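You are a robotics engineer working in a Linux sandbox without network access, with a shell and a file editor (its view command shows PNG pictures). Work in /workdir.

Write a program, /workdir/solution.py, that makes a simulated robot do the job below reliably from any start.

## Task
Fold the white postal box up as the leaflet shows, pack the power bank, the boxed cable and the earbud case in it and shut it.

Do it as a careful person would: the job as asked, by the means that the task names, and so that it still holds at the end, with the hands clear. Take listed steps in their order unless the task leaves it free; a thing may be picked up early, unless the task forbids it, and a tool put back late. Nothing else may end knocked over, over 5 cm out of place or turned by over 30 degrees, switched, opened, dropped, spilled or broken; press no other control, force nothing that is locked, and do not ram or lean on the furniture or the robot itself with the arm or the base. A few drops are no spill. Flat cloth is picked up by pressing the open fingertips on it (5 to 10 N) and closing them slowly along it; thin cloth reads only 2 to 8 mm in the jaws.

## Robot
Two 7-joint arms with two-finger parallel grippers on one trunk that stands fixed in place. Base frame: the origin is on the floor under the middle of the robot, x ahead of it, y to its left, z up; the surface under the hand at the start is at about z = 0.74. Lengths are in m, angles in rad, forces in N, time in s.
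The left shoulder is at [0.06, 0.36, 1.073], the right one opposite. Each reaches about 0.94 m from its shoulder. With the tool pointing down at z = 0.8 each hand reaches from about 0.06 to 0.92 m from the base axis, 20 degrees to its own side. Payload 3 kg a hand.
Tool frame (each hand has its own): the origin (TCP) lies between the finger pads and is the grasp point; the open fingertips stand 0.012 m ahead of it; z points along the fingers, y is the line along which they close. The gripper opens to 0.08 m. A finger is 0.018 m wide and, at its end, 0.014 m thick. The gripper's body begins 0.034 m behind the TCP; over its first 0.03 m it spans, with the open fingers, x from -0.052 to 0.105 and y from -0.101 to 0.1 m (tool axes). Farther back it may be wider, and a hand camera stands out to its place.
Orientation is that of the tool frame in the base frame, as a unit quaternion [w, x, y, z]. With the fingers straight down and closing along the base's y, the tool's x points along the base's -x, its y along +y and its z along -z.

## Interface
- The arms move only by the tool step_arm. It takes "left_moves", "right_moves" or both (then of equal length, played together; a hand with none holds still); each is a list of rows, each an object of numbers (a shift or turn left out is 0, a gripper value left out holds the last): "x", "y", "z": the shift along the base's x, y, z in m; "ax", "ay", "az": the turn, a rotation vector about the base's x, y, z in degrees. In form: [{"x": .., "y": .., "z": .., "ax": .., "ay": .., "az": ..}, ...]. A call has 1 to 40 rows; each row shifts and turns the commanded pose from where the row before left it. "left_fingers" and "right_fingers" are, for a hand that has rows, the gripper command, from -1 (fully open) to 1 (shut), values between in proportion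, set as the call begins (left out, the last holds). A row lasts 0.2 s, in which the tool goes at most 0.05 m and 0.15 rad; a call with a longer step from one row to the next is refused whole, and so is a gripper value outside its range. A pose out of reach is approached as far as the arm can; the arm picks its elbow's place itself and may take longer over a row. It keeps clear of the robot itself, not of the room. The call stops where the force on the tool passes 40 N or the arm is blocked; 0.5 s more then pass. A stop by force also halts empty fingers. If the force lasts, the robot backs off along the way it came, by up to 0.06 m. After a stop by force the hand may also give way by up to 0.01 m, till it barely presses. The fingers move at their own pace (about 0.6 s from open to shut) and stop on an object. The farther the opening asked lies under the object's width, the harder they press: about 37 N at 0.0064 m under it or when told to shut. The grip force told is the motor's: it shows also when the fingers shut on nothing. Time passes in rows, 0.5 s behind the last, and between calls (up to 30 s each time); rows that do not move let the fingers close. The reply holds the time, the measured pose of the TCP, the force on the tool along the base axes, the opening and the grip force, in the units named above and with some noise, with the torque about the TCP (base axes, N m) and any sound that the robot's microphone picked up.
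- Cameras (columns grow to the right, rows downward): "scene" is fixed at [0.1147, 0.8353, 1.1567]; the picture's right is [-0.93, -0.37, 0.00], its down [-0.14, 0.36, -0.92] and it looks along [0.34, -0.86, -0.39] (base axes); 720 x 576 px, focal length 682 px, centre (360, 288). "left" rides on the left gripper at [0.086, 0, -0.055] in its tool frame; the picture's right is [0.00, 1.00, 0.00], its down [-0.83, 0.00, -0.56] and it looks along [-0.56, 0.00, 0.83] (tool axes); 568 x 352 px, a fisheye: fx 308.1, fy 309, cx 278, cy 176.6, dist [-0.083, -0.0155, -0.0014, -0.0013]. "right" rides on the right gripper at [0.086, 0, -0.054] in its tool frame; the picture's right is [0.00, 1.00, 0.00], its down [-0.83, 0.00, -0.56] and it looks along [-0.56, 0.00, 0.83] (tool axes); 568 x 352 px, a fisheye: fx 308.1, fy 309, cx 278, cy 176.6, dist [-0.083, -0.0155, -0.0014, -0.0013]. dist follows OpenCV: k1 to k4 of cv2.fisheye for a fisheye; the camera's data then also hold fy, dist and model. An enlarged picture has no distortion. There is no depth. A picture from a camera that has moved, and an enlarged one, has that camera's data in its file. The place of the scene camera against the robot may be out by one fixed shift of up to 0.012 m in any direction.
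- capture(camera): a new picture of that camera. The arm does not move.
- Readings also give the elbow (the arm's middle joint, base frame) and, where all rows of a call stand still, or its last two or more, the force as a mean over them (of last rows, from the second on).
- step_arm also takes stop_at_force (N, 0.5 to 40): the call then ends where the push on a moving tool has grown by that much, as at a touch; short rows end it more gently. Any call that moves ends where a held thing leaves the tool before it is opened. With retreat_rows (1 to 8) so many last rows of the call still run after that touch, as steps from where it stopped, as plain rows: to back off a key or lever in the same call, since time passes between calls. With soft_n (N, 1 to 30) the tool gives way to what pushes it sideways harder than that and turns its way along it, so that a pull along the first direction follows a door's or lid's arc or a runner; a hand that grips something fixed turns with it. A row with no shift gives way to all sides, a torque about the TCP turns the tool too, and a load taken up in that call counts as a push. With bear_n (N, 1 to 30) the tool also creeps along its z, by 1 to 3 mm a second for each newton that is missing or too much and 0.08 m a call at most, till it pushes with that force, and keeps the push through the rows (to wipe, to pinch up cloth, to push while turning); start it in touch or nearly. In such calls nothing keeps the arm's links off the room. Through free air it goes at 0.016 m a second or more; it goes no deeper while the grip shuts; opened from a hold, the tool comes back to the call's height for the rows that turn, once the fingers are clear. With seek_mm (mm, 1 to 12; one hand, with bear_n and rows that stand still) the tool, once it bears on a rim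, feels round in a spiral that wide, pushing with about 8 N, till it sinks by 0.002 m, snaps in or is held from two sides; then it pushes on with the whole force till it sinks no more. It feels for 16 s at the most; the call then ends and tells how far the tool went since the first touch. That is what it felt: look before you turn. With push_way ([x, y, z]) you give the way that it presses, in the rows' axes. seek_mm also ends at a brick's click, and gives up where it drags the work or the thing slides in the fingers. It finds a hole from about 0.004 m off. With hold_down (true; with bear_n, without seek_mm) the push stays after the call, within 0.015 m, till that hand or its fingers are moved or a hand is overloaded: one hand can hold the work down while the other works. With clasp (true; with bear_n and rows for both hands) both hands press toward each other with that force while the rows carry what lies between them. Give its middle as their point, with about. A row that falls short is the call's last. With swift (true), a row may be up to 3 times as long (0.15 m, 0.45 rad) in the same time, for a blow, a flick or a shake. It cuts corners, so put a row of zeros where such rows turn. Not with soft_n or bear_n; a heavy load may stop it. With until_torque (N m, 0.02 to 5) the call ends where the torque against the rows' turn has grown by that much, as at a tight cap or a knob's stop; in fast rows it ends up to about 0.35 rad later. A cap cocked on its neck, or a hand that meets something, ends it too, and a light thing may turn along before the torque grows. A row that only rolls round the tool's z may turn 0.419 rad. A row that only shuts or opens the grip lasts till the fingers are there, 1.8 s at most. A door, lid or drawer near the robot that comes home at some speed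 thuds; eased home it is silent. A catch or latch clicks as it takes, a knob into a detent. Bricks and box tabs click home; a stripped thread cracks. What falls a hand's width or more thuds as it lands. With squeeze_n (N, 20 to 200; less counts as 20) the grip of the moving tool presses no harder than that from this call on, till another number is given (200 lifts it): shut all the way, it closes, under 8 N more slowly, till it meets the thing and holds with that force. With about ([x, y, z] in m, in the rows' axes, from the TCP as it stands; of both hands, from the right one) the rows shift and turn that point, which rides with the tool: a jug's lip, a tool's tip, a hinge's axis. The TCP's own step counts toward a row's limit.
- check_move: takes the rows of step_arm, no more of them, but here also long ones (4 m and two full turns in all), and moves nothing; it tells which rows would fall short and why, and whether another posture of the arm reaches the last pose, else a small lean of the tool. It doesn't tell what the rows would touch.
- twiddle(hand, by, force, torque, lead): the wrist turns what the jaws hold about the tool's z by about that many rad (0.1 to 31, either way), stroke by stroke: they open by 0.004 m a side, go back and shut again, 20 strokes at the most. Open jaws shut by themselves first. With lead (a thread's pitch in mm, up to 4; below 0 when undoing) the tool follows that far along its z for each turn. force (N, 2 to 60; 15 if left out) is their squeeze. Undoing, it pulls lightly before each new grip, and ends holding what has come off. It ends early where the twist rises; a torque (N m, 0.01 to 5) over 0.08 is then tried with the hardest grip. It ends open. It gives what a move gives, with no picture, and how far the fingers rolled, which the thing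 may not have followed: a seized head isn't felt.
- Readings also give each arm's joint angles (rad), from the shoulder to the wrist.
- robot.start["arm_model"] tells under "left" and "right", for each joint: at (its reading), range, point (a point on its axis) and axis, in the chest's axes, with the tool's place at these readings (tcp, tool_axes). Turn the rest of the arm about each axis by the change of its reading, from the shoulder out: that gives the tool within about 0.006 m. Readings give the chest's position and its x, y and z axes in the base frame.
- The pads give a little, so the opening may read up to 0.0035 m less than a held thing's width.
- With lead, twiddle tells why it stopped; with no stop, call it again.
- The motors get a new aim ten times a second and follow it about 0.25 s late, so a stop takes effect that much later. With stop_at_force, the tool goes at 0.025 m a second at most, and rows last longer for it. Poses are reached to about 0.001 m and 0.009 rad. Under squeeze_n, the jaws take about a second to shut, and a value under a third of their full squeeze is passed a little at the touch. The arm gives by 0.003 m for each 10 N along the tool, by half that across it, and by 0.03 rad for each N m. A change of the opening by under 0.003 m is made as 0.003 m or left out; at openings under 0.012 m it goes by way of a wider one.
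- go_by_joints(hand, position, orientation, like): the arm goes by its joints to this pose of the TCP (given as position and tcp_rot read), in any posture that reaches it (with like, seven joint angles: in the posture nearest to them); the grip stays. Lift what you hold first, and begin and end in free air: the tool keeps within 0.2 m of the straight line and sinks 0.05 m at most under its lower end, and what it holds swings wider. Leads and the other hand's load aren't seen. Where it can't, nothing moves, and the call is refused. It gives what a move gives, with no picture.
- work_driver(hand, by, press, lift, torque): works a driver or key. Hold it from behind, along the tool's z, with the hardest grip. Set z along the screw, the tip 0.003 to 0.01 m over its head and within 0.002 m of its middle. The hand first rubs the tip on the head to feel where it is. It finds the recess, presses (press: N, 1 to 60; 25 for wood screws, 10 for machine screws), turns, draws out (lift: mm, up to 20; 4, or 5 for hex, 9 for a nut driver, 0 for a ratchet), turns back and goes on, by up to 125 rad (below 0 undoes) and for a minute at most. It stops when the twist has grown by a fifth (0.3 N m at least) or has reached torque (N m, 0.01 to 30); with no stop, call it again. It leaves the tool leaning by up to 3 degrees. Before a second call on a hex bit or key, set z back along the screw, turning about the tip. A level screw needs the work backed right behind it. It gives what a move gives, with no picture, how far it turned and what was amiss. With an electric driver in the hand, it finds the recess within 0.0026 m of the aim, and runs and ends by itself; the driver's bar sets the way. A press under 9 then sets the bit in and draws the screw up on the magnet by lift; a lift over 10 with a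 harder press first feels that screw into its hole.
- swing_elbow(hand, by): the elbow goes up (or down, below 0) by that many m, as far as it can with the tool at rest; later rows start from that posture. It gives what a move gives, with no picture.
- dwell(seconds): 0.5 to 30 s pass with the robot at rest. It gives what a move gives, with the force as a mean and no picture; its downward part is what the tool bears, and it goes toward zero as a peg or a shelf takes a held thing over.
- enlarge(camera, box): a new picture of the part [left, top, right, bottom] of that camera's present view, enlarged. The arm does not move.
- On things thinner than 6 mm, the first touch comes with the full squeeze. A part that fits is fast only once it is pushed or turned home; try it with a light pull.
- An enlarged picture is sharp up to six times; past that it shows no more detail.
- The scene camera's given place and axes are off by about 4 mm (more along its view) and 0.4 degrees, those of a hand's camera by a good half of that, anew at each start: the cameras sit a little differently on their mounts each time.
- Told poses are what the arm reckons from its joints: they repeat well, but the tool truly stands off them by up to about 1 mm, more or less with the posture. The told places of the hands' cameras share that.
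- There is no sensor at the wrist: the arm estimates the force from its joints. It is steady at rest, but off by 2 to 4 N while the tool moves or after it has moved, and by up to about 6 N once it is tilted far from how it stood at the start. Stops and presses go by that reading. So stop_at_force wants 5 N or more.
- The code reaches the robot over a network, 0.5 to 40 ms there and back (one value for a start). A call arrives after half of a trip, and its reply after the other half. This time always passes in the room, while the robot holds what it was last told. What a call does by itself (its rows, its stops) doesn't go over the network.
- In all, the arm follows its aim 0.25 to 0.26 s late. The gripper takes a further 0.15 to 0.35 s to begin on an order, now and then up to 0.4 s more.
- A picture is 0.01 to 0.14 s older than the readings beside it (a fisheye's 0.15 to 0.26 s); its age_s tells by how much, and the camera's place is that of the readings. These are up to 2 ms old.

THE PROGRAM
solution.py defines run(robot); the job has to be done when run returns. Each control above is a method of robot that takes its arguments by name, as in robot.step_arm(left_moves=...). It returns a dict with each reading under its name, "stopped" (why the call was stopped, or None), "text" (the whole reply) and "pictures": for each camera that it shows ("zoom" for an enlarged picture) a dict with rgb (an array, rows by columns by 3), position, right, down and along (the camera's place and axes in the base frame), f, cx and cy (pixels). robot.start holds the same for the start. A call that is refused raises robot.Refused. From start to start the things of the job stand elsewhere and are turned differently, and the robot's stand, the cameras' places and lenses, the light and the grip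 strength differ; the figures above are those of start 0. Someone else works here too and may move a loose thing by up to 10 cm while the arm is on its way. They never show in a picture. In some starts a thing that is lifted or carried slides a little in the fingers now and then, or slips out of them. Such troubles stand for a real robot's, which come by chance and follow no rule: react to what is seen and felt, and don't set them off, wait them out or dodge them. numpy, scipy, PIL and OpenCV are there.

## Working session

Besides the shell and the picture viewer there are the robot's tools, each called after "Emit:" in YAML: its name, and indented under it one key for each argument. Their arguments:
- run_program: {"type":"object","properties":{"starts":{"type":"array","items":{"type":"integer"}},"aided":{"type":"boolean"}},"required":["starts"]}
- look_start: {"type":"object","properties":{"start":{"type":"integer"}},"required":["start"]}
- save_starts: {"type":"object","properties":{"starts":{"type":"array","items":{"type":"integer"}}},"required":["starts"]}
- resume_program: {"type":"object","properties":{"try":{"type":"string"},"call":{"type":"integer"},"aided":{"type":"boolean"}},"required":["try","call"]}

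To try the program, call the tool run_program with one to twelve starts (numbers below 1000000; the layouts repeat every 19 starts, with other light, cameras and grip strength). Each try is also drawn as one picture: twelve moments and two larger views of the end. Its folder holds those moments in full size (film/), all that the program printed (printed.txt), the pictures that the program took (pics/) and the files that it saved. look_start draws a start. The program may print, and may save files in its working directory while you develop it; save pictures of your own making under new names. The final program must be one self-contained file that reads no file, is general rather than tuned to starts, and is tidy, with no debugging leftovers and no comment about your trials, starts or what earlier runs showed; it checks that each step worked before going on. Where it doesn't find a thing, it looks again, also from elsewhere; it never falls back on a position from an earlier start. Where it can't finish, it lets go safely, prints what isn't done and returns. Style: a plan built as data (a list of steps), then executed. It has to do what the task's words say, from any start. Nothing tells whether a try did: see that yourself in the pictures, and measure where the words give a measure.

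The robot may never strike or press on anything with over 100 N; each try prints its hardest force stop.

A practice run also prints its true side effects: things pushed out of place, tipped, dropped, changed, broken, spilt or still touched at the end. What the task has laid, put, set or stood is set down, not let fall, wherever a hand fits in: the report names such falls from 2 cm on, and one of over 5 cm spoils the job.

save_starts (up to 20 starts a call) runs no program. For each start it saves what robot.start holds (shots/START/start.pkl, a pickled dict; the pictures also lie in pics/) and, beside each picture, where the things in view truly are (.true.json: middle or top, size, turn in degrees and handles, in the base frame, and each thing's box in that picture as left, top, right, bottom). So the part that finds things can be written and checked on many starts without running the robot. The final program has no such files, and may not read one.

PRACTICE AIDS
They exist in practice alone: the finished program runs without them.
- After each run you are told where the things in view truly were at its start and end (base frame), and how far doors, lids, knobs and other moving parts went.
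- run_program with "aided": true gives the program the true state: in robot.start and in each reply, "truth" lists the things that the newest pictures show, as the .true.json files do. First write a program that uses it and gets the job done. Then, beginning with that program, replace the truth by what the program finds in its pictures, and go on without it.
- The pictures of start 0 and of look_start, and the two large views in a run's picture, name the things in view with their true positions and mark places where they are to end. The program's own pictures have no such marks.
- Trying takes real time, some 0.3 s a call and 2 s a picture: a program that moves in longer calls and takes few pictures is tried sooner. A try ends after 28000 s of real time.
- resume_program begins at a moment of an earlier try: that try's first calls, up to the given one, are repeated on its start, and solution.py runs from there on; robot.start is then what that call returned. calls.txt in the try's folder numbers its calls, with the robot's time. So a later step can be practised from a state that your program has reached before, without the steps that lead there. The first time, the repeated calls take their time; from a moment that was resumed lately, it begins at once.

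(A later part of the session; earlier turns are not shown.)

```bash
cd /workdir && cat dev/eyes.py; cat dev/log.py; cat mkd.sh res.sh lg.sh mk.sh
```

```text
# ---------------------------------------------------------------- the things, in mm

HALF = 1.4          # half the card's thickness; the creases lie this high over the table
ITEMS = {"earbud case": (56, 44), "power bank": (98, 46), "boxed cable": (92, 44)}
ITEM_HEIGHT = 21
TINTS = {           # log(red / blue) and log(red / green), less those of the table
    "table": (0, 0), "card": (-0.44, -0.21),
    "earbud case": (-0.87, -0.06), "power bank": (0.3, 0.55), "boxed cable": (-1.1, -0.82),
}


def dotted(corners, gap=5):
    """Points all round a polygon, about `gap` apart."""
    ends = np.array(corners, float)
    return np.concatenate([a + (b - a) * t[:, None] for a, b in zip(ends, np.roll(ends, -1, 0))
                           for t in [np.linspace(0, 1, int(np.linalg.norm(b - a) / gap) + 1, endpoint=False)]])


def cut_blank():
    """For each panel: the panel it hangs on, a point of its crease, the way out from there, its rim."""
    panels = {}
    for name, parent, crease, half in (
            ("floor", None, 1, [(101.6, -76.6), (101.6, 76.6)]),
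            ("front wall", "floor", -76.6, [(102, -121.6), (102, -76.6)]),
            ("wall top", "front wall", -121.6, [(97, -128.5), (97, -121.6)]),
            ("inner wall", "wall top", -128.5, [(39, -172), (39, -175), (72, -175), (72, -172), (96, -172), (96, -128.5)]),
            ("back wall", "floor", 76.6, [(101, 76.6), (101, 121.6)]),
            ("lid", "back wall", 121.6, [(97, 121.6), (97, 264.6)]),
            ("lid flap", "lid", 264.6, [(92, 264.6), (81.5, 301.5)])):
        panels[name] = parent, (0, crease), (0, np.sign(crease)), dotted(half + [(-x, y) for x, y in half[::-1]])
    for side, word in SIDES.items():
        for name, parent, crease, corners in (
                ("side", "floor", (101.6, 0), [(101.6, -73.1), (146.5, -73.1), (146.5, 73.1), (101.6, 73.1)]),
                ("front ear", word + "side", (0, -73.1), [(104.5, -73.1), (104.5, -133), (136, -133), (145, -114), (145, -73.1)]),
                ("back ear", word + "side", (0, 73.1), [(104.5, 73.1), (145, 73.1), (145, 108), (136, 126), (104.5, 126)]),
                ("wing", "lid", (97, 0), [(97, 126), (108, 131), (120, 143), (134, 168), (134, 244), (97, 258)])):
            crease = np.multiply(crease, (side, 1))
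            panels[word + name] = parent, crease, np.sign(crease), dotted(np.multiply(corners, (side, 1))[::side])
    return panels


SIDES = {1: "far ", -1: "near "}
PANELS = cut_blank()
PLACE = {"x": 0.01, "y": 0.01, "yaw": 3}
MOUNTS = {hand: ["%s camera %d" % (hand, i) for i in range(6)] for hand in HANDS}


def placed(state):
    return Frame(state["x"], state["y"], state["yaw"])


def folded(state):
    """Each panel's rim and normal in the base frame, with the box placed and folded as `state` says."""
    box = placed(state)
    moves, faces = {None: (box.axes, 1000 * box.origin + [0, 0, HALF])}, {}
    for name, (parent, crease, out, rim) in PANELS.items():
        rot, shift = moves[parent]
        fold = cv2.Rodrigues(np.radians(state.get(name, 0)) * np.array([out[1], -out[0], 0.0]))[0]
        rot, shift = moves[name] = rot @ fold, shift + rot @ ((np.eye(3) - fold)[:, :2] @ crease)
        faces[name] = (rim @ rot[:, :2].T + shift) / 1000, rot[:, 2]
    return faces


def hanging_on(name):
    """The panel and all those that turn with it."""
    return [name] + [n for child, panel in PANELS.items() if panel[0] == name for n in hanging_on(child)]


# ---------------------------------------------------------------- seeing

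Place = namedtuple("Place", "middle angle doubt")
CELL = 0.0025
GRID = np.stack(np.meshgrid(np.arange(0.1, 1.1, CELL), np.arange(-0.9, 0.9, CELL), indexing="ij"), -1)


def sample(image, pixels):
    pixels = pixels.astype(np.float32)
    return cv2.remap(image, pixels[..., 0], pixels[..., 1], cv2.INTER_LINEAR)


def block(pose, *spans):
    """Points that fill a block, given by its spans in mm along the axes of a tool at `pose`."""
    return pose[0] + np.stack(np.meshgrid(*(np.linspace(*span, 7) for span in spans)), -1).reshape(-1, 3) @ pose[1].T / 1000


def cells(points):
    """Column and row in GRID of points of the base frame."""
    return np.round((np.asarray(points)[..., :2] - GRID[0, 0])[..., ::-1] / CELL).astype(np.int32)


class Picture:
    """A picture of a hand's camera, with its pixels sorted by their tint."""

    def __init__(self, hand, shot, state, hidden):
        """`hidden` lists clouds of points behind which nothing can be seen."""
        self.hand, self.shot = hand, shot
        rgb = shot["rgb"].astype(np.float32)
        self.blue = cv2.GaussianBlur(rgb[..., 2], (0, 0), 0.7)
        level = np.log(cv2.GaussianBlur(rgb, (0, 0), 0.9) + 4)
        tint, lit = level[..., :1] - level[..., :0:-1], level.max(-1) > np.log(32)
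        cover = np.zeros(lit.shape, np.uint8)
        for cloud in hidden:
            ahead = cloud[(cloud - shot["position"]) @ shot["along"] > 0.01]
            if len(ahead):
                cv2.fillConvexPoly(cover, cv2.convexHull(np.int32(self.project(state, ahead))), 1)
        lit &= cover == 0
        warm = lit & (tint[..., 0] > 0.36) & (np.abs(tint[..., 1] - 0.45 * tint[..., 0]) < 0.1)
        tint = tint - (np.median(tint[warm], 0) if warm.any() else (0.55, 0.25))
        off = np.array([np.hypot(tint[..., 0] - a, 1.5 * (tint[..., 1] - b)) for a, b in TINTS.values()])
        self.shows = {name: np.float32(lit & (off.argmin(0) == i) & (off[i] < (0.6 if name in ITEMS else 0.35))) for i, name in enumerate(TINTS)}

    def camera(self, state):
        """The camera's place and axes, corrected for how it sits on its mount."""
        axes = np.array([self.shot[key] for key in ("right", "down", "along")], float)
        error = np.array([state[key] for key in MOUNTS[self.hand]])
        return self.shot["position"] + error[:3] @ axes / 1000, cv2.Rodrigues(np.radians(error[3:]))[0] @ axes

    def project(self, state, points):
        (place, axes), shot = self.camera(state), self.shot
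        seen = (points - place) @ axes.T
        off = np.linalg.norm(seen[..., :2], axis=-1, keepdims=True) + 1e-9
        angle = np.arctan2(off, seen[..., 2:])
        near = np.minimum(angle, 1.15)
        radius = angle * np.polyval([*shot["dist"][::-1], 1], near ** 2)
        return seen[..., :2] / off * radius * (shot["f"], shot["fy"]) + (shot["cx"], shot["cy"])

    def from_above(self, state, name, height, grid=GRID):
        """Where on a level plane, `height` mm over the table, the picture shows that tint."""
        points = np.dstack([grid, np.full(grid.shape[:2], TABLE_Z + height / 1000)])
        return sample(self.shows[name], self.project(state, points)) > 0.5

    def standing(self, state, name, floor, grid):
        """Where that item stands on a level plane: its top shows there, and the table or the card doesn't show at its foot."""
        top, foot = floor + ITEM_HEIGHT - 3, floor + 7
        return self.from_above(state, name, top, grid) & ~self.from_above(state, "table", foot, grid) & ~self.from_above(state, "card", foot, grid)

    def rims(self, state, faces):
        """The rim, in pixels, of each panel's face toward the camera."""
        place = self.camera(state)[0]
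        rims = [rim + np.sign((place - rim[0]) @ normal) * HALF / 1000 * normal for rim, normal in faces.values()]
        return np.split(self.project(state, np.concatenate(rims)), np.cumsum([len(rim) for rim in rims])[:-1])

    def outline(self, state):
        """All rim points, the way out of their panel, that panel's name, and which lie on the box's outline."""
        rims = self.rims(state, folded(state))
        cover, ways = np.zeros(self.blue.shape, np.float32), []
        for rim in rims:
            cv2.fillPoly(cover, [np.int32(8 * rim)], 1, shift=3)
            way = (np.roll(rim, -1, 0) - np.roll(rim, 1, 0))[:, ::-1] * (1, -1) * np.sign(cv2.contourArea(np.float32(rim), True))
            ways.append(way / (np.linalg.norm(way, axis=1, keepdims=True) + 1e-9))
        points, ways, names = np.concatenate(rims), np.concatenate(ways), np.repeat(list(PANELS), list(map(len, rims)))
        return points, ways, names, sample(cover, points[:, None] + ways[:, None] * [[2.5], [6]]).max(1) < 0.2

    def edges(self, state, reach, panels):
        """For points on the outline: their numbers, the nearby edge from card to table, and the way out."""
        points, ways, names, outer = self.outline(state)
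        along = np.arange(-reach - 3, reach + 3.1, 0.5)
        across = points[:, None] + ways[:, None] * along[:, None]
        card, table, blue = (sample(image, across) for image in (self.shows["card"], self.shows["table"], self.blue))
        drop = (blue[:, 5:-7] - blue[:, 7:-5]) * (card[:, :-12] > 0.5) * (table[:, 12:] > 0.5)
        best = (drop * (1 - 0.3 * np.abs(along[6:-6]) / reach)).argmax(1)
        weight = np.maximum(drop, 0) ** 2 * (np.abs(np.arange(drop.shape[1]) - best[:, None]) <= 2)
        found = np.flatnonzero(outer & np.isin(names, panels) & (weight.max(1) > 25))
        offset = weight[found] @ along[6:-6] / weight[found].sum(1)
        return found, points[found] + ways[found] * offset[:, None], ways[found]

    def agreement(self, state, panels=tuple(PANELS)):
        """How many points of these panels' rims lie on an edge of the card, and how many pixels of their faces on card
        and on bare table. The outside of a wall is lit by the table and takes its tint, so that doesn't count against it."""
        faces, place = folded(state), self.camera(state)[0]
        cover, shaded = np.zeros((2, *self.blue.shape), np.uint8)
        for pixels, (name, (rim, normal)) in zip(self.rims(state, faces), faces.items()):
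            if name in panels:
                outside = normal @ (place - rim[0]) < 0 and normal[2] > -0.5
                cv2.fillPoly(shaded if outside else cover, [np.int32(8 * pixels)], 1, shift=3)
        points, ways, names, _ = self.outline(state)
        across = (points[:, None] + ways[:, None] * [[-2], [2]])[np.isin(names, panels)]
        card, table, blue = (sample(image, across) for image in (self.shows["card"], self.shows["table"], self.blue))
        step = np.clip(4 * np.abs(np.log((blue[:, 0] + 1) / (blue[:, 1] + 1))), 0, 1)
        return np.array([card[:, 0] @ (0.6 * table[:, 1] + 0.4 * step),
                         self.shows["card"][cover + shaded > 0].sum(), self.shows["table"][cover > shaded].sum()])


def fitted(state, pictures, leeway, reaches=(8, 4, 2), panels=tuple(PANELS)):
    """The state that lays the box's outline best on the pictures; `leeway` tells how far each number may be off."""
    def changed(by):
        return {**state, **{key: state[key] + step * size for (key, size), step in zip(leeway.items(), by)}}

    def misfit(by):
        trial = changed(by)
        faces = folded(trial)
        return np.concatenate([0.7 * by] + [((np.concatenate(picture.rims(trial, faces))[found] - edge) * way).sum(1)
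                                            for picture, (found, edge, way) in zip(pictures, edges)])

    by = np.zeros(len(leeway))
    for reach in reaches:
        edges = [picture.edges(changed(by), reach, panels) for picture in pictures]
        by = np.clip(least_squares(misfit, by, loss="cauchy", f_scale=reach / 3, max_nfev=8).x, -4, 4)
    return changed(by)


def likeness(state, pictures, panels=tuple(PANELS)):
    return sum(picture.agreement(state, panels) for picture in pictures) @ (1, 0.03, -0.06)


def find_box(state, pictures, yaws, within):
    """The state with the box moved to where its footprint matches the pictures best."""
    table = np.any([picture.from_above(state, "table", 2) for picture in pictures], 0)
    card = np.any([picture.from_above(state, "card", 2) for picture in pictures], 0)
    seen, best = np.float32(np.where(table, -1, card & within))[::2, ::2], (-np.inf, state)
    for yaw in yaws:
        shape = np.zeros((140, 140), np.float32)
        for rim, _ in folded({**state, "x": 0, "y": 0, "yaw": yaw}).values():
            cv2.fillPoly(shape, [np.int32(np.round(rim[:, 1::-1] / (2 * CELL) + 70))], 1)
        template = 2 * shape - cv2.dilate(shape, np.ones((9, 9)))
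        scores = cv2.filter2D(seen, -1, template, borderType=cv2.BORDER_CONSTANT)
        if scores.max() > best[0]:
            x, y = GRID[::2, ::2][np.unravel_index(scores.argmax(), scores.shape)]
            best = scores.max(), {**state, "x": x, "y": y, "yaw": yaw}
    return best[1]


def find_item(state, picture, name, within):
    """The item's middle, the direction of its length, and by how many mm its size is off; None if it isn't in view."""
    def largest_patch(grid, allowed):
        patch = np.uint8(picture.standing(state, name, 0, grid) & allowed)
        _, labels, stats, _ = cv2.connectedComponentsWithStats(cv2.morphologyEx(patch, cv2.MORPH_CLOSE, np.ones((5, 5))))
        return grid[labels == 1 + stats[1:, 4].argmax()] if len(stats) > 1 else None

    rough = largest_patch(GRID, within)
    if rough is None:
        return None
    grid = rough.mean(0) + np.stack(np.meshgrid(*[np.arange(-0.08, 0.08, 0.0006)] * 2, indexing="ij"), -1)
    column, row = np.moveaxis(np.clip(cells(grid), 0, np.array(within.shape[::-1]) - 1), -1, 0)
    patch = largest_patch(grid, within[row, column])
    if patch is None:
        return None
    middle, size, angle = cv2.minAreaRect(np.float32(1000 * patch))
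    doubt = np.abs(np.sort(size)[::-1] - ITEMS[name]).max()
    return Place(np.array(middle) / 1000, (angle + 90 * (size[1] > size[0])) % 180, doubt) if doubt < 25 else None


def sticking_out(state, picture, name, pose):
    """How far the item in the jaws of a tool at `pose` reaches toward the camera, in mm."""
    along = np.arange(0, 85)
    line = (pose[0] + along[:, None] / 1000 * pose[1][:, 0])[None, :, :2]
    return (along * picture.standing(state, name, 1000 * (pose[0][2] - TABLE_Z) - TIP - 6, line)).max()


def measured(state, pictures, moved, leeway):
    """The state brought up to date with the pictures; `moved` gives, for panels that were moved, the angles to try.
    Two panels are tried together, more of them one after the other."""
    loose = {panel for name in moved for panel in hanging_on(name)}
    if leeway:
        state = fitted(state, pictures, leeway, (20, 8, 3), [name for name in PANELS if name not in loose])
    groups = [list(moved)] if len(moved) == 2 else [[name] for name in moved]
    for number, names in enumerate(groups):
        later = {panel for (name,) in groups[number + 1:] for panel in hanging_on(name)}
        panels = [panel for panel in PANELS if panel not in later]
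        trials = ({**state, **dict(zip(names, angles))} for angles in product(*(range(*moved[name], 2 * len(names)) for name in names)))
        state = max(trials, key=lambda trial: likeness(trial, pictures, panels))
    return fitted(state, pictures, {**leeway, **dict.fromkeys(moved, 4)}, (4, 2))


# ---- debugging wrapper
import pickle as _pk
CFG=dict(first=0,last=99,truth=False,state=None)
_STEP=[0]; _OUT=[]; _pr=print
def print(*a,**k):
    if k: return _pr(*a,**k)
    _pr('[%d]'%_STEP[0],*[str(x).strip()[:110] for x in a]); log('   PRINT',*a)
_LOG=open('log.txt','w'); _REC=[]
def _name(k,m):
    k=k[17:]
    for w,s in (('right ',1),('left ',-1)):
        if k.startswith(w): return SIDES[s*m]+k[len(w):].replace('lid wing','wing')
    return k
def _short(k): return ''.join(w[0] for w in k.split()[:-1])+k.split()[-1][:4]
def log(*a): print(*a,file=_LOG,flush=True)
class Spy:
    def __init__(s,robot):
        s.r=robot; s.start=robot.start; s.Refused=robot.Refused; s.n=CFG.get('call',0); s.T={}; s.job=None; s.fresh={}
    def __getattr__(s,k):
        def f(**kw):
            try: r=getattr(s.r,k)(**kw); s.n+=1
            except s.Refused as e: print('REFUSED',k,e); raise
            if k in('capture','enlarge'):
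                for t in r.get('truth',[]): s.T[t['name']]=t; s.fresh[t['name']]=t
                if kw['camera']!='scene': s.pic=(s.n,kw['camera']); _REC.append(('pic',s.n,kw['camera'],r.get('truth'),{h:s.job.arms.pose(h) for h in HANDS}))
            else:
                s.fresh={}; b=s.job.box; o=[]
                for h in HANDS:
                    w,x,y,z=r[h+'_tcp_rot']; R=Rotation.from_quat([x,y,z,w]).as_matrix(); F=np.array(r[h+'_force'])@b.axes
                    if h+'_moves' in kw or kw.get('hand')==h or abs(F).max()>6:
                        o.append('%s%s %s F%s o%.0f'%('*'*(h+'_moves' in kw or kw.get('hand')==h),'L' if h==b.lid_hand else 'W',b.local(np.array(r[h+'_position'])+R[:,2]*.012),np.round(F).astype(int),1000*r[h+'_opening']))
                log('%d t%.0f'%(s.n,r['clock']),k[:4],*o,(r['stopped'] or '')[11:75],r.get('heard',''),*['e%d j%.1f'%(100*abs(r[h+'_elbow'][1]),r[h+'_joint angles'][5]) for h in HANDS])
                if r.get('heard'): print('    heard',r['heard'])
            return r
        return f
def true_state(j):
    T=j.robot.fresh
    if not T: return None
    if sum('postal box ' in k for k in T)<14 or 'white postal box' not in T: j.robot.capture(camera='scene')
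    st={}
    if 'white postal box' in T:
        b=true_frame(T); st={'x':b.x,'y':b.y,'yaw':b.yaw}
    st.update({_name(k,j.box.mirror):t['now'] for k,t in T.items() if 'now' in t})
    return st
def compare(j,tag,before,moved=()):
    pic=j.robot.pic; tr=true_state(j); st=j.state
    if tr is None: _OUT.extend('%s=%.0f'%(_short(k),st[k]) for k in moved); return
    _REC.append(('look',*pic,moved,before,dict(st),tr)); _pk.dump(_REC,open('rec.pkl','wb'))
    e=np.array([*j.box.local([tr['x'],tr['y'],0])[:2]*-1,(st['yaw']-tr['yaw']+180)%360-180]) if 'x' in tr else None
    s=' '.join('%s=%.0f/%.0f'%(_short(k),st[k],tr[k]) for k in PANELS if k in tr and (k in moved or abs(st[k]-tr[k])>5))+''.join(' %s=%.0f/?'%(_short(k),st[k]) for k in moved if k not in tr)
    if tag[0]=='M' or e is None or abs(e[:2]).max()>3.5 or abs(e[2])>0.8: print(tag,pic[0],e,s)
    elif moved: _OUT.append(' '.join('%s=%.0f/%s'%(_short(k),st[k],'%.0f'%tr[k] if k in tr else '?') for k in moved if k==list(moved)[0] or 'ear' not in k.split()))
    log('   LOOK',pic,e,s,'| x %.4f y %.4f yaw %.2f'%(st['x'],st['y'],st['yaw']))
    if CFG['truth']: st.update(tr)
_bel=Job.believe
def believe(j,guess,pictures):
    before=dict(guess); moved=dict(j.unsure); ok=False
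    try: _bel(j,guess,pictures); ok=True
    finally:
        compare(j,('look' if ok else 'MISFIT')+(' x%d'%len(pictures))*(len(pictures)>1),before,moved); log('   AGREE',sum(p.agreement(j.state) for p in pictures)/len(pictures))
Job.believe=believe
_so=sticking_out
def sticking_out(*a):
    r=_so(*a); log('   STICK',r); return r
_fi=find_item
def find_item(state,picture,name,within,*a):
    r=_fi(state,picture,name,within,*a); t=_SPY.fresh.get(name)
    if r and t: log('   ITEM',name,1000*(r.middle-t['centre'][:2]),'%.0f doubt %.1f'%((r.angle-t['yaw']+90)%180-90,r.doubt))
    return r
def _save(job,n):
    _pk.dump({**{k:v for k,v in job.__dict__.items() if k not in('robot','arms')},'items':{k:tuple(v) for k,v in job.items.items()},'aim':job.arms.aim,'call':job.robot.n},open('st%d.pkl'%n,'wb'))
def run(robot):
    global _SPY
    _SPY=spy=Spy(robot); job=spy.job=Job(spy)
    if CFG['state']:
        import base64,zlib; d=_pk.loads(zlib.decompress(base64.b64decode(CFG['state'])))
        job.arms.aim=d.pop('aim'); spy.n=d.pop('call'); job.__dict__.update(d); job.items={k:Place(*v) for k,v in job.items.items()}
    for number,(title,move,*arguments) in enumerate(PLAN):
        if not CFG['first']<=number<=CFG['last']: continue
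        _STEP[0]=number; log('=====',number,title,'call',spy.n)
        _save(job,number)
        if not carry_out(job,getattr(Job,move.__name__),arguments):
            with suppress(Failed,robot.Refused): job.let_go()
            _pr(*_OUT); print('NOT DONE'); return
    _pr(*_OUT); print('END call',spy.n,'t=%.0f'%job.arms.last['clock'])
    _save(job,CFG['last']+1)
#!/bin/bash
# usage: mkd.sh "python dict args for CFG" [extra files]
cd /workdir; c="$1"; shift; cat dev/core.py dev/eyes.py dev/fold.py dev/dbg.py dev/log.py "$@" > solution.py; echo "CFG.update($c)" >> solution.py; python3 -m py_compile solution.py
#!/bin/bash
# usage: res.sh RUN STEP "cfg" [extra]  -> builds solution.py resuming at plan step STEP of that run; prints the call
cd /workdir; d=runs/$1; [ -d $d ] || d=$(ls -d runs/$1* | tail -1); st=$2; c="$3"; shift 3; ./mkd.sh "first=$st,$c" "$@"
python3 - $d/st$st.pkl <<'P'
import sys,base64,zlib,pickle
b=open(sys.argv[1],'rb').read(); open('solution.py','a').write("CFG['state']=%r\n"%base64.b64encode(zlib.compress(b)).decode()); print(sys.argv[1],'call',pickle.loads(b)['call'])
P
#!/bin/bash
# usage: lg.sh RUN from to : log lines of plan steps from..to
d=/workdir/runs/$1; [ -d $d ] || d=$(ls -d /workdir/runs/$1* | tail -1); awk -v a=$2 -v b=${3:-$2} '/^=====/{on=($2>=a&&$2<=b)} on' $d/log.txt | sed -e 's/  */ /g; s/\[ /[/g; s/ step / /' | cut -c1-${W:-170}
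#!/bin/bash
cd /workdir; cat "$@" > solution.py; python3 -m py_compile solution.py
```

```bash
cd /workdir && ./lg.sh 108_start9 1 | head -60; echo ......; ./lg.sh 108_start8 9 11 | head -120
```

```text
===== 1 make room for the work on the front call 13
14 t25 *L [26. 306.4 230.2] F[-1 -1 1] o80 e66 j1.4 e60 j1.3
15 t26 *W [98.8 -348.6 230.2] F[0 2 0] o80 e66 j1.4 e65 j1.4
16 t31 go_b *W [98.1 -349.6 231.2] F[1 0 0] o80 e66 j1.4 e35 j0.8
17 t33 *W [28.2 -277. 149.3] F[1 0 1] o80 e66 j1.4 e35 j0.5
 ITEM boxed cable [-0.8 -0.3] 1 doubt 1.7
19 t35 *W [28.7 -278.3 59.8] F[1 -1 0] o80 e66 j1.4 e33 j0.2
 ITEM boxed cable [-1.7 -0.1] 1 doubt 3.1
21 t36 *W [27.8 -279. 59.7] F[1 0 0] o66 e66 j1.4 e33 j0.2
22 t39 *W [27.7 -278.6 5.9] F[0 1 2] o66 e66 j1.4 e31 j-0.0
23 t41 *W [27.7 -278.6 5.9] F[0 1 2] o43 e66 j1.4 e31 j-0.0
24 t42 dwel e66 j1.4 e31 j-0.0
25 t46 *W [58. -345.7 33.1] F[0 1 0] o43 e66 j1.4 e33 j0.1
26 t48 *W [58. -345.7 5.7] F[1 0 1] o43 row 7 (right hand): the force on the tool changed by as much as e66 j1.4 e33 j-0.0
27 t50 *W [58. -345.7 5.7] F[1 0 1] o51 e66 j1.4 e33 j-0.0
28 t51 *W [57.5 -345.8 79.7] F[1 0 -1] o51 e66 j1.4 e35 j0.2
29 t52 *W [57.5 -345.8 130.4] F[0 0 -1] o80 e66 j1.4 e37 j0.4
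 ITEM boxed cable [-2.7 2.1] 0 doubt 2.2
31 t53 *W [57.5 -345.5 169.9] F[1 1 -1] o80 e66 j1.4 e38 j0.6
32 t54 *W [98.2 -350.2 170.3] F[0 1 0] o80 e66 j1.4 e37 j0.6
33 t55 *L [25.9 306.7 230.1] F[-1 0 2] o80 e66 j1.4 e37 j0.6
34 t55 *W [97.9 -349.6 169.7] F[1 1 0] o80 e66 j1.4 e37 j0.6
35 t57 go_b *W [97.8 -350. 169.4] F[1 0 0] o80 e66 j1.4 e34 j0.6
36 t60 *W [-40.9 -214.1 150.2] F[1 1 1] o80 e66 j1.4 e34 j0.6
 ITEM earbud case [-1.1 1.7] -1 doubt 2.2
38 t62 *W [-94.5 -259.3 34.3] F[1 1 1] o80 e66 j1.4 e32 j-0.0
 ITEM earbud case [-2.6 2.8] 0 doubt 2.9
40 t64 *W [-96. -257.8 34.1] F[1 0 1] o66 e66 j1.4 e32 j-0.0
41 t64 *W [-96.1 -258. 28.7] F[1 0 1] o66 e66 j1.4 e30 j-0.1
 PRINT the arm stopped: row 2 (row 2: the arm would meet the robot's body; short by 0.004 m and 0.0 rad)
42 t65 *L [25.9 306.6 230.1] F[-1 0 2] o80 e66 j1.4 e30 j-0.1
43 t66 *L [21.3 346.8 230.1] F[-1 -1 0] o80 e66 j1.5 e30 j-0.1
44 t67 *W [-96.1 -258. 28.9] F[1 -1 1] o73 e66 j1.5 e30 j-0.1
45 t68 *W [-96.3 -258. 33.3] F[0 0 0] o73 e66 j1.5 e32 j-0.0
46 t68 *W [-93.9 -255.7 35.5] F[0 0 -1] o73 e66 j1.5 e33 j0.0
 PRINT the arm stopped: row 1 (row 1: joint 4 at its end (1 is at the shoulder); short by 0.011 m and 0.0 rad)
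47 t69 *L [21.1 346.4 230.5] F[-1 0 1] o80 e66 j1.5 e33 j0.0
48 t70 *L [17.1 386.1 230.4] F[-1 1 0] o80 e66 j1.5 e33 j0.0
49 t71 *W [-93.7 -255.6 35.4] F[0 0 0] o80 e66 j1.5 e33 j0.0
50 t72 *W [-93.6 -255.7 35.3] F[0 0 0] o80 e66 j1.5 e33 j0.0
51 t72 *W [-92.1 -255. 36.3] F[-1 0 0] o80 e66 j1.5 e33 j0.0
 PRINT the arm stopped: row 1 (row 1: the arm would meet the robot's body; short by 0.011 m and 0.0 rad)
52 t73 *L [17.1 386.2 230.4] F[-2 1 0] o80 e66 j1.5 e33 j0.0
53 t74 *L [12.9 426. 230.1] F[0 -1 1] o80 e66 j1.5 e33 j0.0
54 t75 *W [-92.1 -254.3 36.3] F[1 0 0] o80 e66 j1.5 e33 j0.0
55 t76 *W [-92.1 -254.4 36.3] F[1 0 0] o80 e66 j1.5 e33 j0.0
56 t76 *W [-90.7 -253. 37.3] F[0 0 0] o80 e66 j1.5 e33 j0.0
 PRINT the arm stopped: row 1 (row 1: the arm would meet the robot's body; short by 0.011 m and 0.0 rad)
57 t77 *L [12.3 425.7 230.3] F[1 -1 1] o80 e66 j1.5 e33 j0.0
58 t78 *L [8.6 465.9 230.2] F[-1 -1 3] o80 e66 j1.5 e33 j0.0
59 t78 *W [-90.7 -253.2 37.3] F[0 0 0] o80 e66 j1.5 e33 j0.0
60 t79 *W [-90.7 -253.2 37.3] F[0 0 0] o80 e66 j1.5 e33 j0.0
61 t80 *W [-90.7 -253.2 37.3] F[0 0 0] o80 e66 j1.5 e33 j0.0
 PRINT the arm stopped: row 1 (row 1: the arm would meet the robot's body; short by 0.013 m and 0.0 rad)
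62 t80 *L [7.6 465.9 230.2] F[-1 0 4] o80 e66 j1.5 e33 j0.0
63 t81 *L [3.9 505.4 230.1] F[-1 0 2] o80 e66 j1.6 e33 j0.0
64 t82 *W [-90.9 -253.3 37.4] F[0 0 0] o80 e66 j1.6 e33 j0.0
65 t83 *W [-90.8 -253.3 37.4] F[0 0 0] o80 e66 j1.6 e33 j0.0
66 t83 *W [-90.9 -253.3 37.4] F[0 0 0] o80 e66 j1.6 e33 j0.0
 PRINT NOT DONE
......
===== 9 lift the front call 187
188 t325 *L [-0.7 106. 81.1] F[1 0 -1] o80 e45 j0.8 e36 j0.6
189 t326 *L [-0.3 43.8 80.2] F[0 0 1] o80 e41 j0.8 e36 j0.6
190 t327 *L [0.3 44.2 14.4] F[0 1 0] o80 e39 j0.8 e36 j0.6
191 t328 *L [0.8 44.3 3.8] F[-1 4 15] o80 e39 j0.7 e36 j0.6
192 t330 *L [0.8 44.3 3.7] F[0 4 25] o80 e39 j0.7 e36 j0.6
193 t331 *L [0.8 44.2 3.6] F[0 2 27] o80 e39 j0.7 e36 j0.6
194 t332 *L [0.8 44.3 3.6] F[0 3 29] o80 e39 j0.7 e36 j0.6
 LOOK (195, 'right') [-0.6 0.2 -0.1] fside=92/87 fbear=-38/-29 | x 0.4643 y -0.0383 yaw 0.77
 AGREE [183.2 45366. 115. ]
197 t335 L [2.1 44.1 3.6] F[0 2 29] o80 *W [26.7 -147. 84.5] F[2 0 0] o60 e39 j0.7 e19 j-0.0
198 t336 L [2.2 44.1 3.6] F[0 2 29] o80 *W [26.5 -145.5 13. ] F[1 0 0] o60 e39 j0.7 e11 j0.2
199 t338 L [2.2 44.1 3.6] F[0 2 29] o80 *W [26.9 -146.2 4.1] F[1 -1 3] o60 e39 j0.7 e11 j0.2
200 t338 L [2.2 44.1 3.6] F[0 3 29] o80 *W [26.9 -146.1 4.2] F[2 -1 2] o60 e39 j0.7 e11 j0.2
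201 t340 L [2.2 44.1 3.6] F[0 3 29] o80 *W [26.7 -142.8 4.3] F[-1 -4 0] o60 e39 j0.7 e13 j0.1
202 t341 L [2.2 44.2 3.6] F[0 3 30] o80 *W [27. -141.8 4.2] F[0 -10 1] o61 e39 j0.7 e14 j0.1
203 t342 L [2.2 44.4 3.6] F[0 4 29] o80 *W [27. -141. 4.4] F[0 -14 2] o62 e39 j0.7 e14 j0.0
204 t342 L [2.2 44.6 3.6] F[-1 5 30] o80 *W [27.1 -140.5 4.5] F[1 -17 2] o62 e39 j0.7 e14 j0.0
205 t346 L [2.2 46. 3.9] F[-2 8 31] o80 *W [27.3 -113.5 32. ] F[2 1 -1] o60 e39 j0.7 e19 j-0.2
206 t348 L [2.3 45.8 3.9] F[-1 7 30] o80 *W [27. -147.4 29.6] F[2 1 0] o60 e39 j0.7 e21 j-0.1
207 t348 L [2.3 45.7 3.9] F[-2 7 30] o80 *W [27.2 -146.1 12.7] F[2 1 0] o60 e39 j0.7 e20 j-0.1
208 t350 L [2.4 45.6 3.9] F[-1 7 31] o80 *W [26.8 -145.6 3.8] F[2 0 2] o60 e39 j0.7 e18 j-0.0
209 t350 L [2.4 45.6 3.9] F[-1 7 30] o80 *W [26.8 -145.7 3.8] F[3 1 2] o60 e39 j0.7 e18 j-0.0
210 t352 L [2.4 45.5 3.9] F[-1 6 30] o80 *W [27.1 -140.7 3.8] F[0 -1 3] o60 e39 j0.7 e18 j-0.1
211 t352 L [2.4 45.5 3.9] F[-1 7 30] o80 *W [27. -140. 3.9] F[2 -5 2] o60 e39 j0.7 e17 j-0.0
212 t353 L [2.4 45.5 3.9] F[-1 7 30] o80 *W [27.2 -139.2 4.1] F[1 -12 2] o62 e39 j0.7 e17 j-0.0
213 t354 L [2.4 45.6 3.9] F[-1 7 30] o80 *W [27.4 -138.6 4.1] F[1 -15 1] o62 e39 j0.7 e16 j-0.0
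214 t356 L [2.5 46. 3.9] F[-2 8 30] o80 *W [27.3 -137.8 4.4] F[2 -18 2] o63 e39 j0.7 e16 j-0.0
215 t359 L [2.4 46.4 3.9] F[-1 9 30] o80 *W [27.5 -115. 36.6] F[0 -10 11] o62 e39 j0.7 e19 j-0.2
216 t361 L [2.5 46.1 3.9] F[-1 8 30] o80 *W [27.5 -147.4 29.6] F[1 2 0] o60 e39 j0.7 e20 j-0.1
217 t363 L [2.5 45.9 3.9] F[-1 7 30] o80 *W [4.9 -134.1 171.5] F[2 0 -2] o80 e39 j0.7 e27 j-0.4
 PRINT the arm stopped: row 6 (row 6: joint 3, 5 at its end (1 is at the shoulder); short by 0.001 m and 0.07 rad)
218 t364 L [2.6 45.9 3.9] F[-1 7 30] o80 *W [5.4 -134. 171.9] F[1 0 -2] o80 e39 j0.7 e27 j-0.4
219 t365 L [2.6 45.7 3.9] F[-1 8 30] o80 *W [4.1 -174.5 171.6] F[1 1 -1] o80 e39 j0.7 e29 j-0.4
220 t365 *L [2.6 45.7 3.9] F[-1 7 30] o80 e39 j0.7 e29 j-0.4
221 t367 *L [1.7 46.9 67.6] F[-1 2 1] o80 e41 j0.8 e29 j-0.4
222 t368 *L [1.7 86.6 68. ] F[0 2 0] o80 e44 j0.8 e29 j-0.4
223 t370 *L [3.3 327.5 158.5] F[0 1 1] o80 e58 j0.9 e29 j-0.4
224 t371 go_b *L [4.9 328.6 169.6] F[0 0 0] o80 e59 j1.0 e29 j-0.4
225 t372 *W [3.6 -136.4 170.5] F[0 0 -1] o80 e59 j1.0 e27 j-0.4
226 t377 go_b *W [-0.7 -136.7 170.1] F[1 1 0] o80 e58 j1.0 e48 j0.8
227 t379 *L [4.3 328. 350.2] F[2 1 -2] o80 *W [-0.8 -137.1 350.1] F[1 0 -2] o80 e59 j1.4 e53 j1.3
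228 t382 *L [9.1 286.8 389.8] F[0 3 0] o80 *W [2.7 -212.5 389.8] F[0 1 0] o80 e50 j1.3 e50 j1.3
231 t383 *L [-50.3 288.2 389.8] F[0 1 0] o80 *W [-56.6 -210.6 389.9] F[2 1 -2] o80 e49 j1.7 e49 j1.7
 ITEM earbud case [-1.7 -0.2] -3 doubt 0.4
 ITEM earbud case [-1.4 0.4] -8 doubt 5.3
 ITEM earbud case [-3.3 -1.5] 0 doubt 2.0
 ITEM power bank [2.8 -1.8] 0 doubt 2.0
 ITEM power bank [-1.8 -10.6] 0 doubt 12.2
 ITEM power bank [1.5 -2.6] 0 doubt 3.2
 ITEM power bank [-1.8 -10.4] 0 doubt 14.0
 ITEM boxed cable [-3. -0.8] 1 doubt 3.5
 ITEM boxed cable [-4.6 -3.5] 0 doubt 1.5
 LOOK (233, 'right') [0.4 -2.3 0.1] iwall=24/25 | x 0.4654 y -0.0392 yaw 1.08
 AGREE [388.4 26606.2 110.8]
235 t389 *L [0.8 328.8 171.1] F[1 0 2] o80 e30 j1.1 e49 j1.7
236 t392 go_b *L [5.1 329.1 169.8] F[0 2 0] o80 e58 j1.0 e49 j1.7
237 t394 *W [-7.7 -136.2 171.7] F[2 0 1] o80 e58 j1.0 e25 j1.1
238 t396 go_b *W [-2.9 -135.2 170.4] F[2 0 -1] o80 e58 j1.0 e48 j0.8
 LOOK (240, 'right') [-0.4 -0.7 -0.3] fside=92/87 | x 0.4647 y -0.0376 yaw 0.70
 AGREE [326.3 50027. 401.5]
===== 10 raise the front wall call 241
242 t398 *L [1.1 45.4 80.4] F[0 2 0] o80 e41 j0.8 e48 j0.8
243 t400 *L [0.8 44.6 14.3] F[-1 1 -1] o80 e40 j0.8 e48 j0.8
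244 t401 *L [1. 44.7 3.9] F[-4 6 19] o80 e39 j0.8 e48 j0.8
245 t402 *L [1. 44.6 3.9] F[-1 1 22] o80 e39 j0.8 e48 j0.8
246 t403 *L [1. 44.6 3.9] F[1 2 27] o80 e39 j0.7 e48 j0.8
 LOOK (247, 'right') [-1.5 1.7 0.1] fside=92/87 fbear=-38/-29 | x 0.4637 y -0.0357 yaw 1.09
 AGREE [173.1 42170. 48. ]
249 t407 L [2.2 42.7 3.9] F[1 2 27] o80 *W [-0.1 -157.3 82.6] F[1 0 -1] o45 e39 j0.7 e41 j0.4
250 t409 L [2.2 42.7 3.9] F[1 1 26] o80 *W [-0.7 -155.2 4.6] F[2 1 2] o45 e39 j0.7 e40 j0.2
251 t415 L [2.1 42.8 3.9] F[0 2 27] o80 *W [0.1 -70.7 97.7] F[2 -5 0] o45 e39 j0.7 e51 j0.2
252 t419 dwel L [2.1 42.8 3.9] F[0 2 27] o80 e39 j0.7 e51 j0.2
253 t421 L [2.1 42.8 3.9] F[0 2 27] o80 *W [-0.6 -139.5 52.3] F[2 -2 -1] o45 e39 j0.7 e55 j0.2
254 t425 L [2.1 42.8 3.9] F[1 2 27] o80 *W [-0.6 -135. 171.5] F[1 0 -2] o80 e39 j0.7 e53 j1.0
 LOOK (255, 'right') [-1.4 1.6 0.1] fwall=24/33 iwall=41/25 fside=92/87 fbear=-38/-29 | x 0.4637 y -0.0357 yaw 1.09
 AGREE [199.3 30088. 52. ]
===== 11 roll the inner wall in call 256
257 t427 *L [0.7 44.5 14. ] F[0 1 0] o80 e40 j0.8 e53 j1.0
258 t428 *L [0.7 61.6 14.6] F[0 2 -1] o80 e41 j0.7 e53 j1.0
259 t428 *L [0.9 61.6 14.9] F[0 2 -2] o80 e41 j0.7 e53 j1.0
260 t430 *L [1.4 62.2 4. ] F[-1 4 15] o80 e41 j0.7 e53 j1.0
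261 t431 *L [1.4 62.1 3.9] F[-2 6 23] o80 e41 j0.7 e53 j1.0
262 t432 *L [1.4 62. 3.9] F[0 1 24] o80 e41 j0.7 e53 j1.0
263 t433 *L [1.4 62. 3.9] F[0 1 27] o80 e41 j0.7 e53 j1.0
264 t437 L [1.4 62. 3.9] F[0 4 28] o80 *W [-0.4 -192.6 82.7] F[3 -1 -1] o42 e41 j0.7 e60 j0.4
265 t438 L [1.4 62. 3.9] F[0 1 26] o80 *W [-0.5 -168.9 24.7] F[1 0 0] o42 e41 j0.7 e57 j0.2
266 t442 L [1.3 62.1 4.1] F[0 3 28] o80 *W [-0.6 -96. 57.6] F[2 -4 0] o42 e41 j0.7 e52 j0.1
267 t444 L [1.3 62.3 3.8] F[0 2 27] o80 *W [-0.2 -80.2 51.8] F[3 -8 2] o41 e41 j0.7 e51 j0.1
268 t445 L [1.3 62.3 3.8] F[0 2 27] o80 *W [-0.2 -74.7 47.6] F[2 -8 4] o42 e41 j0.7 e50 j0.1
269 t447 L [1.3 62.3 3.8] F[0 2 27] o80 *W [-0.4 -62.4 43.9] F[2 -5 5] o42 e41 j0.7 e49 j0.0
270 t448 L [1.3 62.2 3.8] F[0 2 27] o80 *W [-0.4 -72.3 48.2] F[5 1 5] o35 e41 j0.7 e50 j0.1
271 t450 L [1.3 62.3 3.8] F[1 2 26] o80 *W [-0.6 -70.7 38.4] F[1 -2 6] o32 e41 j0.7 e48 j0.0
272 t451 L [1.3 62.2 3.8] F[0 2 27] o80 *W [-0.6 -65.9 30.8] F[2 -1 4] o31 e41 j0.7 e44 j0.1
273 t454 *L [1. 190.6 80.7] F[1 -1 0] o80 e50 j0.7 e44 j0.1
274 t456 *W [-0.2 -62.7 20.9] F[1 1 4] o29 e50 j0.7 e35 j0.3
275 t458 *W [-0.2 -63.3 14.7] F[1 -1 2] o30 e50 j0.7 e30 j0.6
276 t459 *W [-0.3 -69.3 13.5] F[1 2 0] o24 e50 j0.7 e31 j0.6
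277 t461 *W [-0.5 -72.2 13.8] F[2 1 0] o20 e50 j0.7 e31 j0.6
278 t462 *W [-0.7 -73.9 14.3] F[0 1 -1] o17 e50 j0.7 e31 j0.6
279 t463 *W [0.2 -74.2 15.5] F[1 0 0] o17 e50 j0.7 e33 j0.5
280 t465 *W [0.2 -73.4 10.4] F[-6 -2 17] o17 e50 j0.7 e33 j0.5
281 t466 *W [-0.3 -73.6 7.5] F[1 1 0] o15 row 3 (right hand): the force on the tool passed its limit at 40 e50 j0.7 e33 j0.5
 PRINT the arm stopped: stopped in row 3 (right hand): the force on the tool passed its limit at 40 N (the readings are from after the stop); the commanded pose is now th
282 t468 *L [1. 190.5 80.4] F[1 -1 0] o80 e50 j0.7 e33 j0.5
283 t469 *L [2.2 229.9 80.6] F[1 0 0] o80 e52 j0.7 e33 j0.4
284 t471 *W [-0.1 -73.3 7.6] F[2 0 1] o80 e52 j0.7 e33 j0.5
285 t472 *W [-0. -73.5 79.4] F[0 0 -1] o80 e52 j0.7 e34 j0.6
286 t473 *W [-1.4 -113.6 79.6] F[2 2 -1] o80 e52 j0.7 e35 j0.5
287 t474 *L [7. 325.8 169.8] F[-1 2 0] o80 e57 j0.9 e35 j0.5
288 t475 go_b *L [7.2 325.5 169.8] F[0 0 0] o80 e58 j1.0 e35 j0.5
289 t476 *W [-1.7 -139.6 169.7] F[2 0 -1] o80 e58 j1.0 e31 j0.7
290 t479 go_b *W [-1. -139.6 170.6] F[1 0 -1] o80 e58 j1.0 e48 j0.8
291 t480 *L [7. 325.2 350.6] F[-1 2 -1] o80 *W [-1.4 -139.9 350.4] F[2 0 -2] o80 e59 j1.4 e53 j1.3
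292 t483 *L [11.4 285.3 389.6] F[0 0 0] o80 *W [1.8 -213.8 389.4] F[1 3 -1] o80 e50 j1.3 e50 j1.3
295 t485 *L [-48.4 286.7 389.4] F[0 0 1] o80 *W [-57.5 -212.3 389.5] F[1 0 -1] o80 e49 j1.7 e49 j1.7
 ITEM earbud case [-2.4 -1.1] 0 doubt 0.2
 ITEM earbud case [-2. -2.7] -4 doubt 6.4
 ITEM earbud case [-3.1 -1.2] 0 doubt 2.6
 ITEM power bank [2.8 -1.6] 0 doubt 2.0
```

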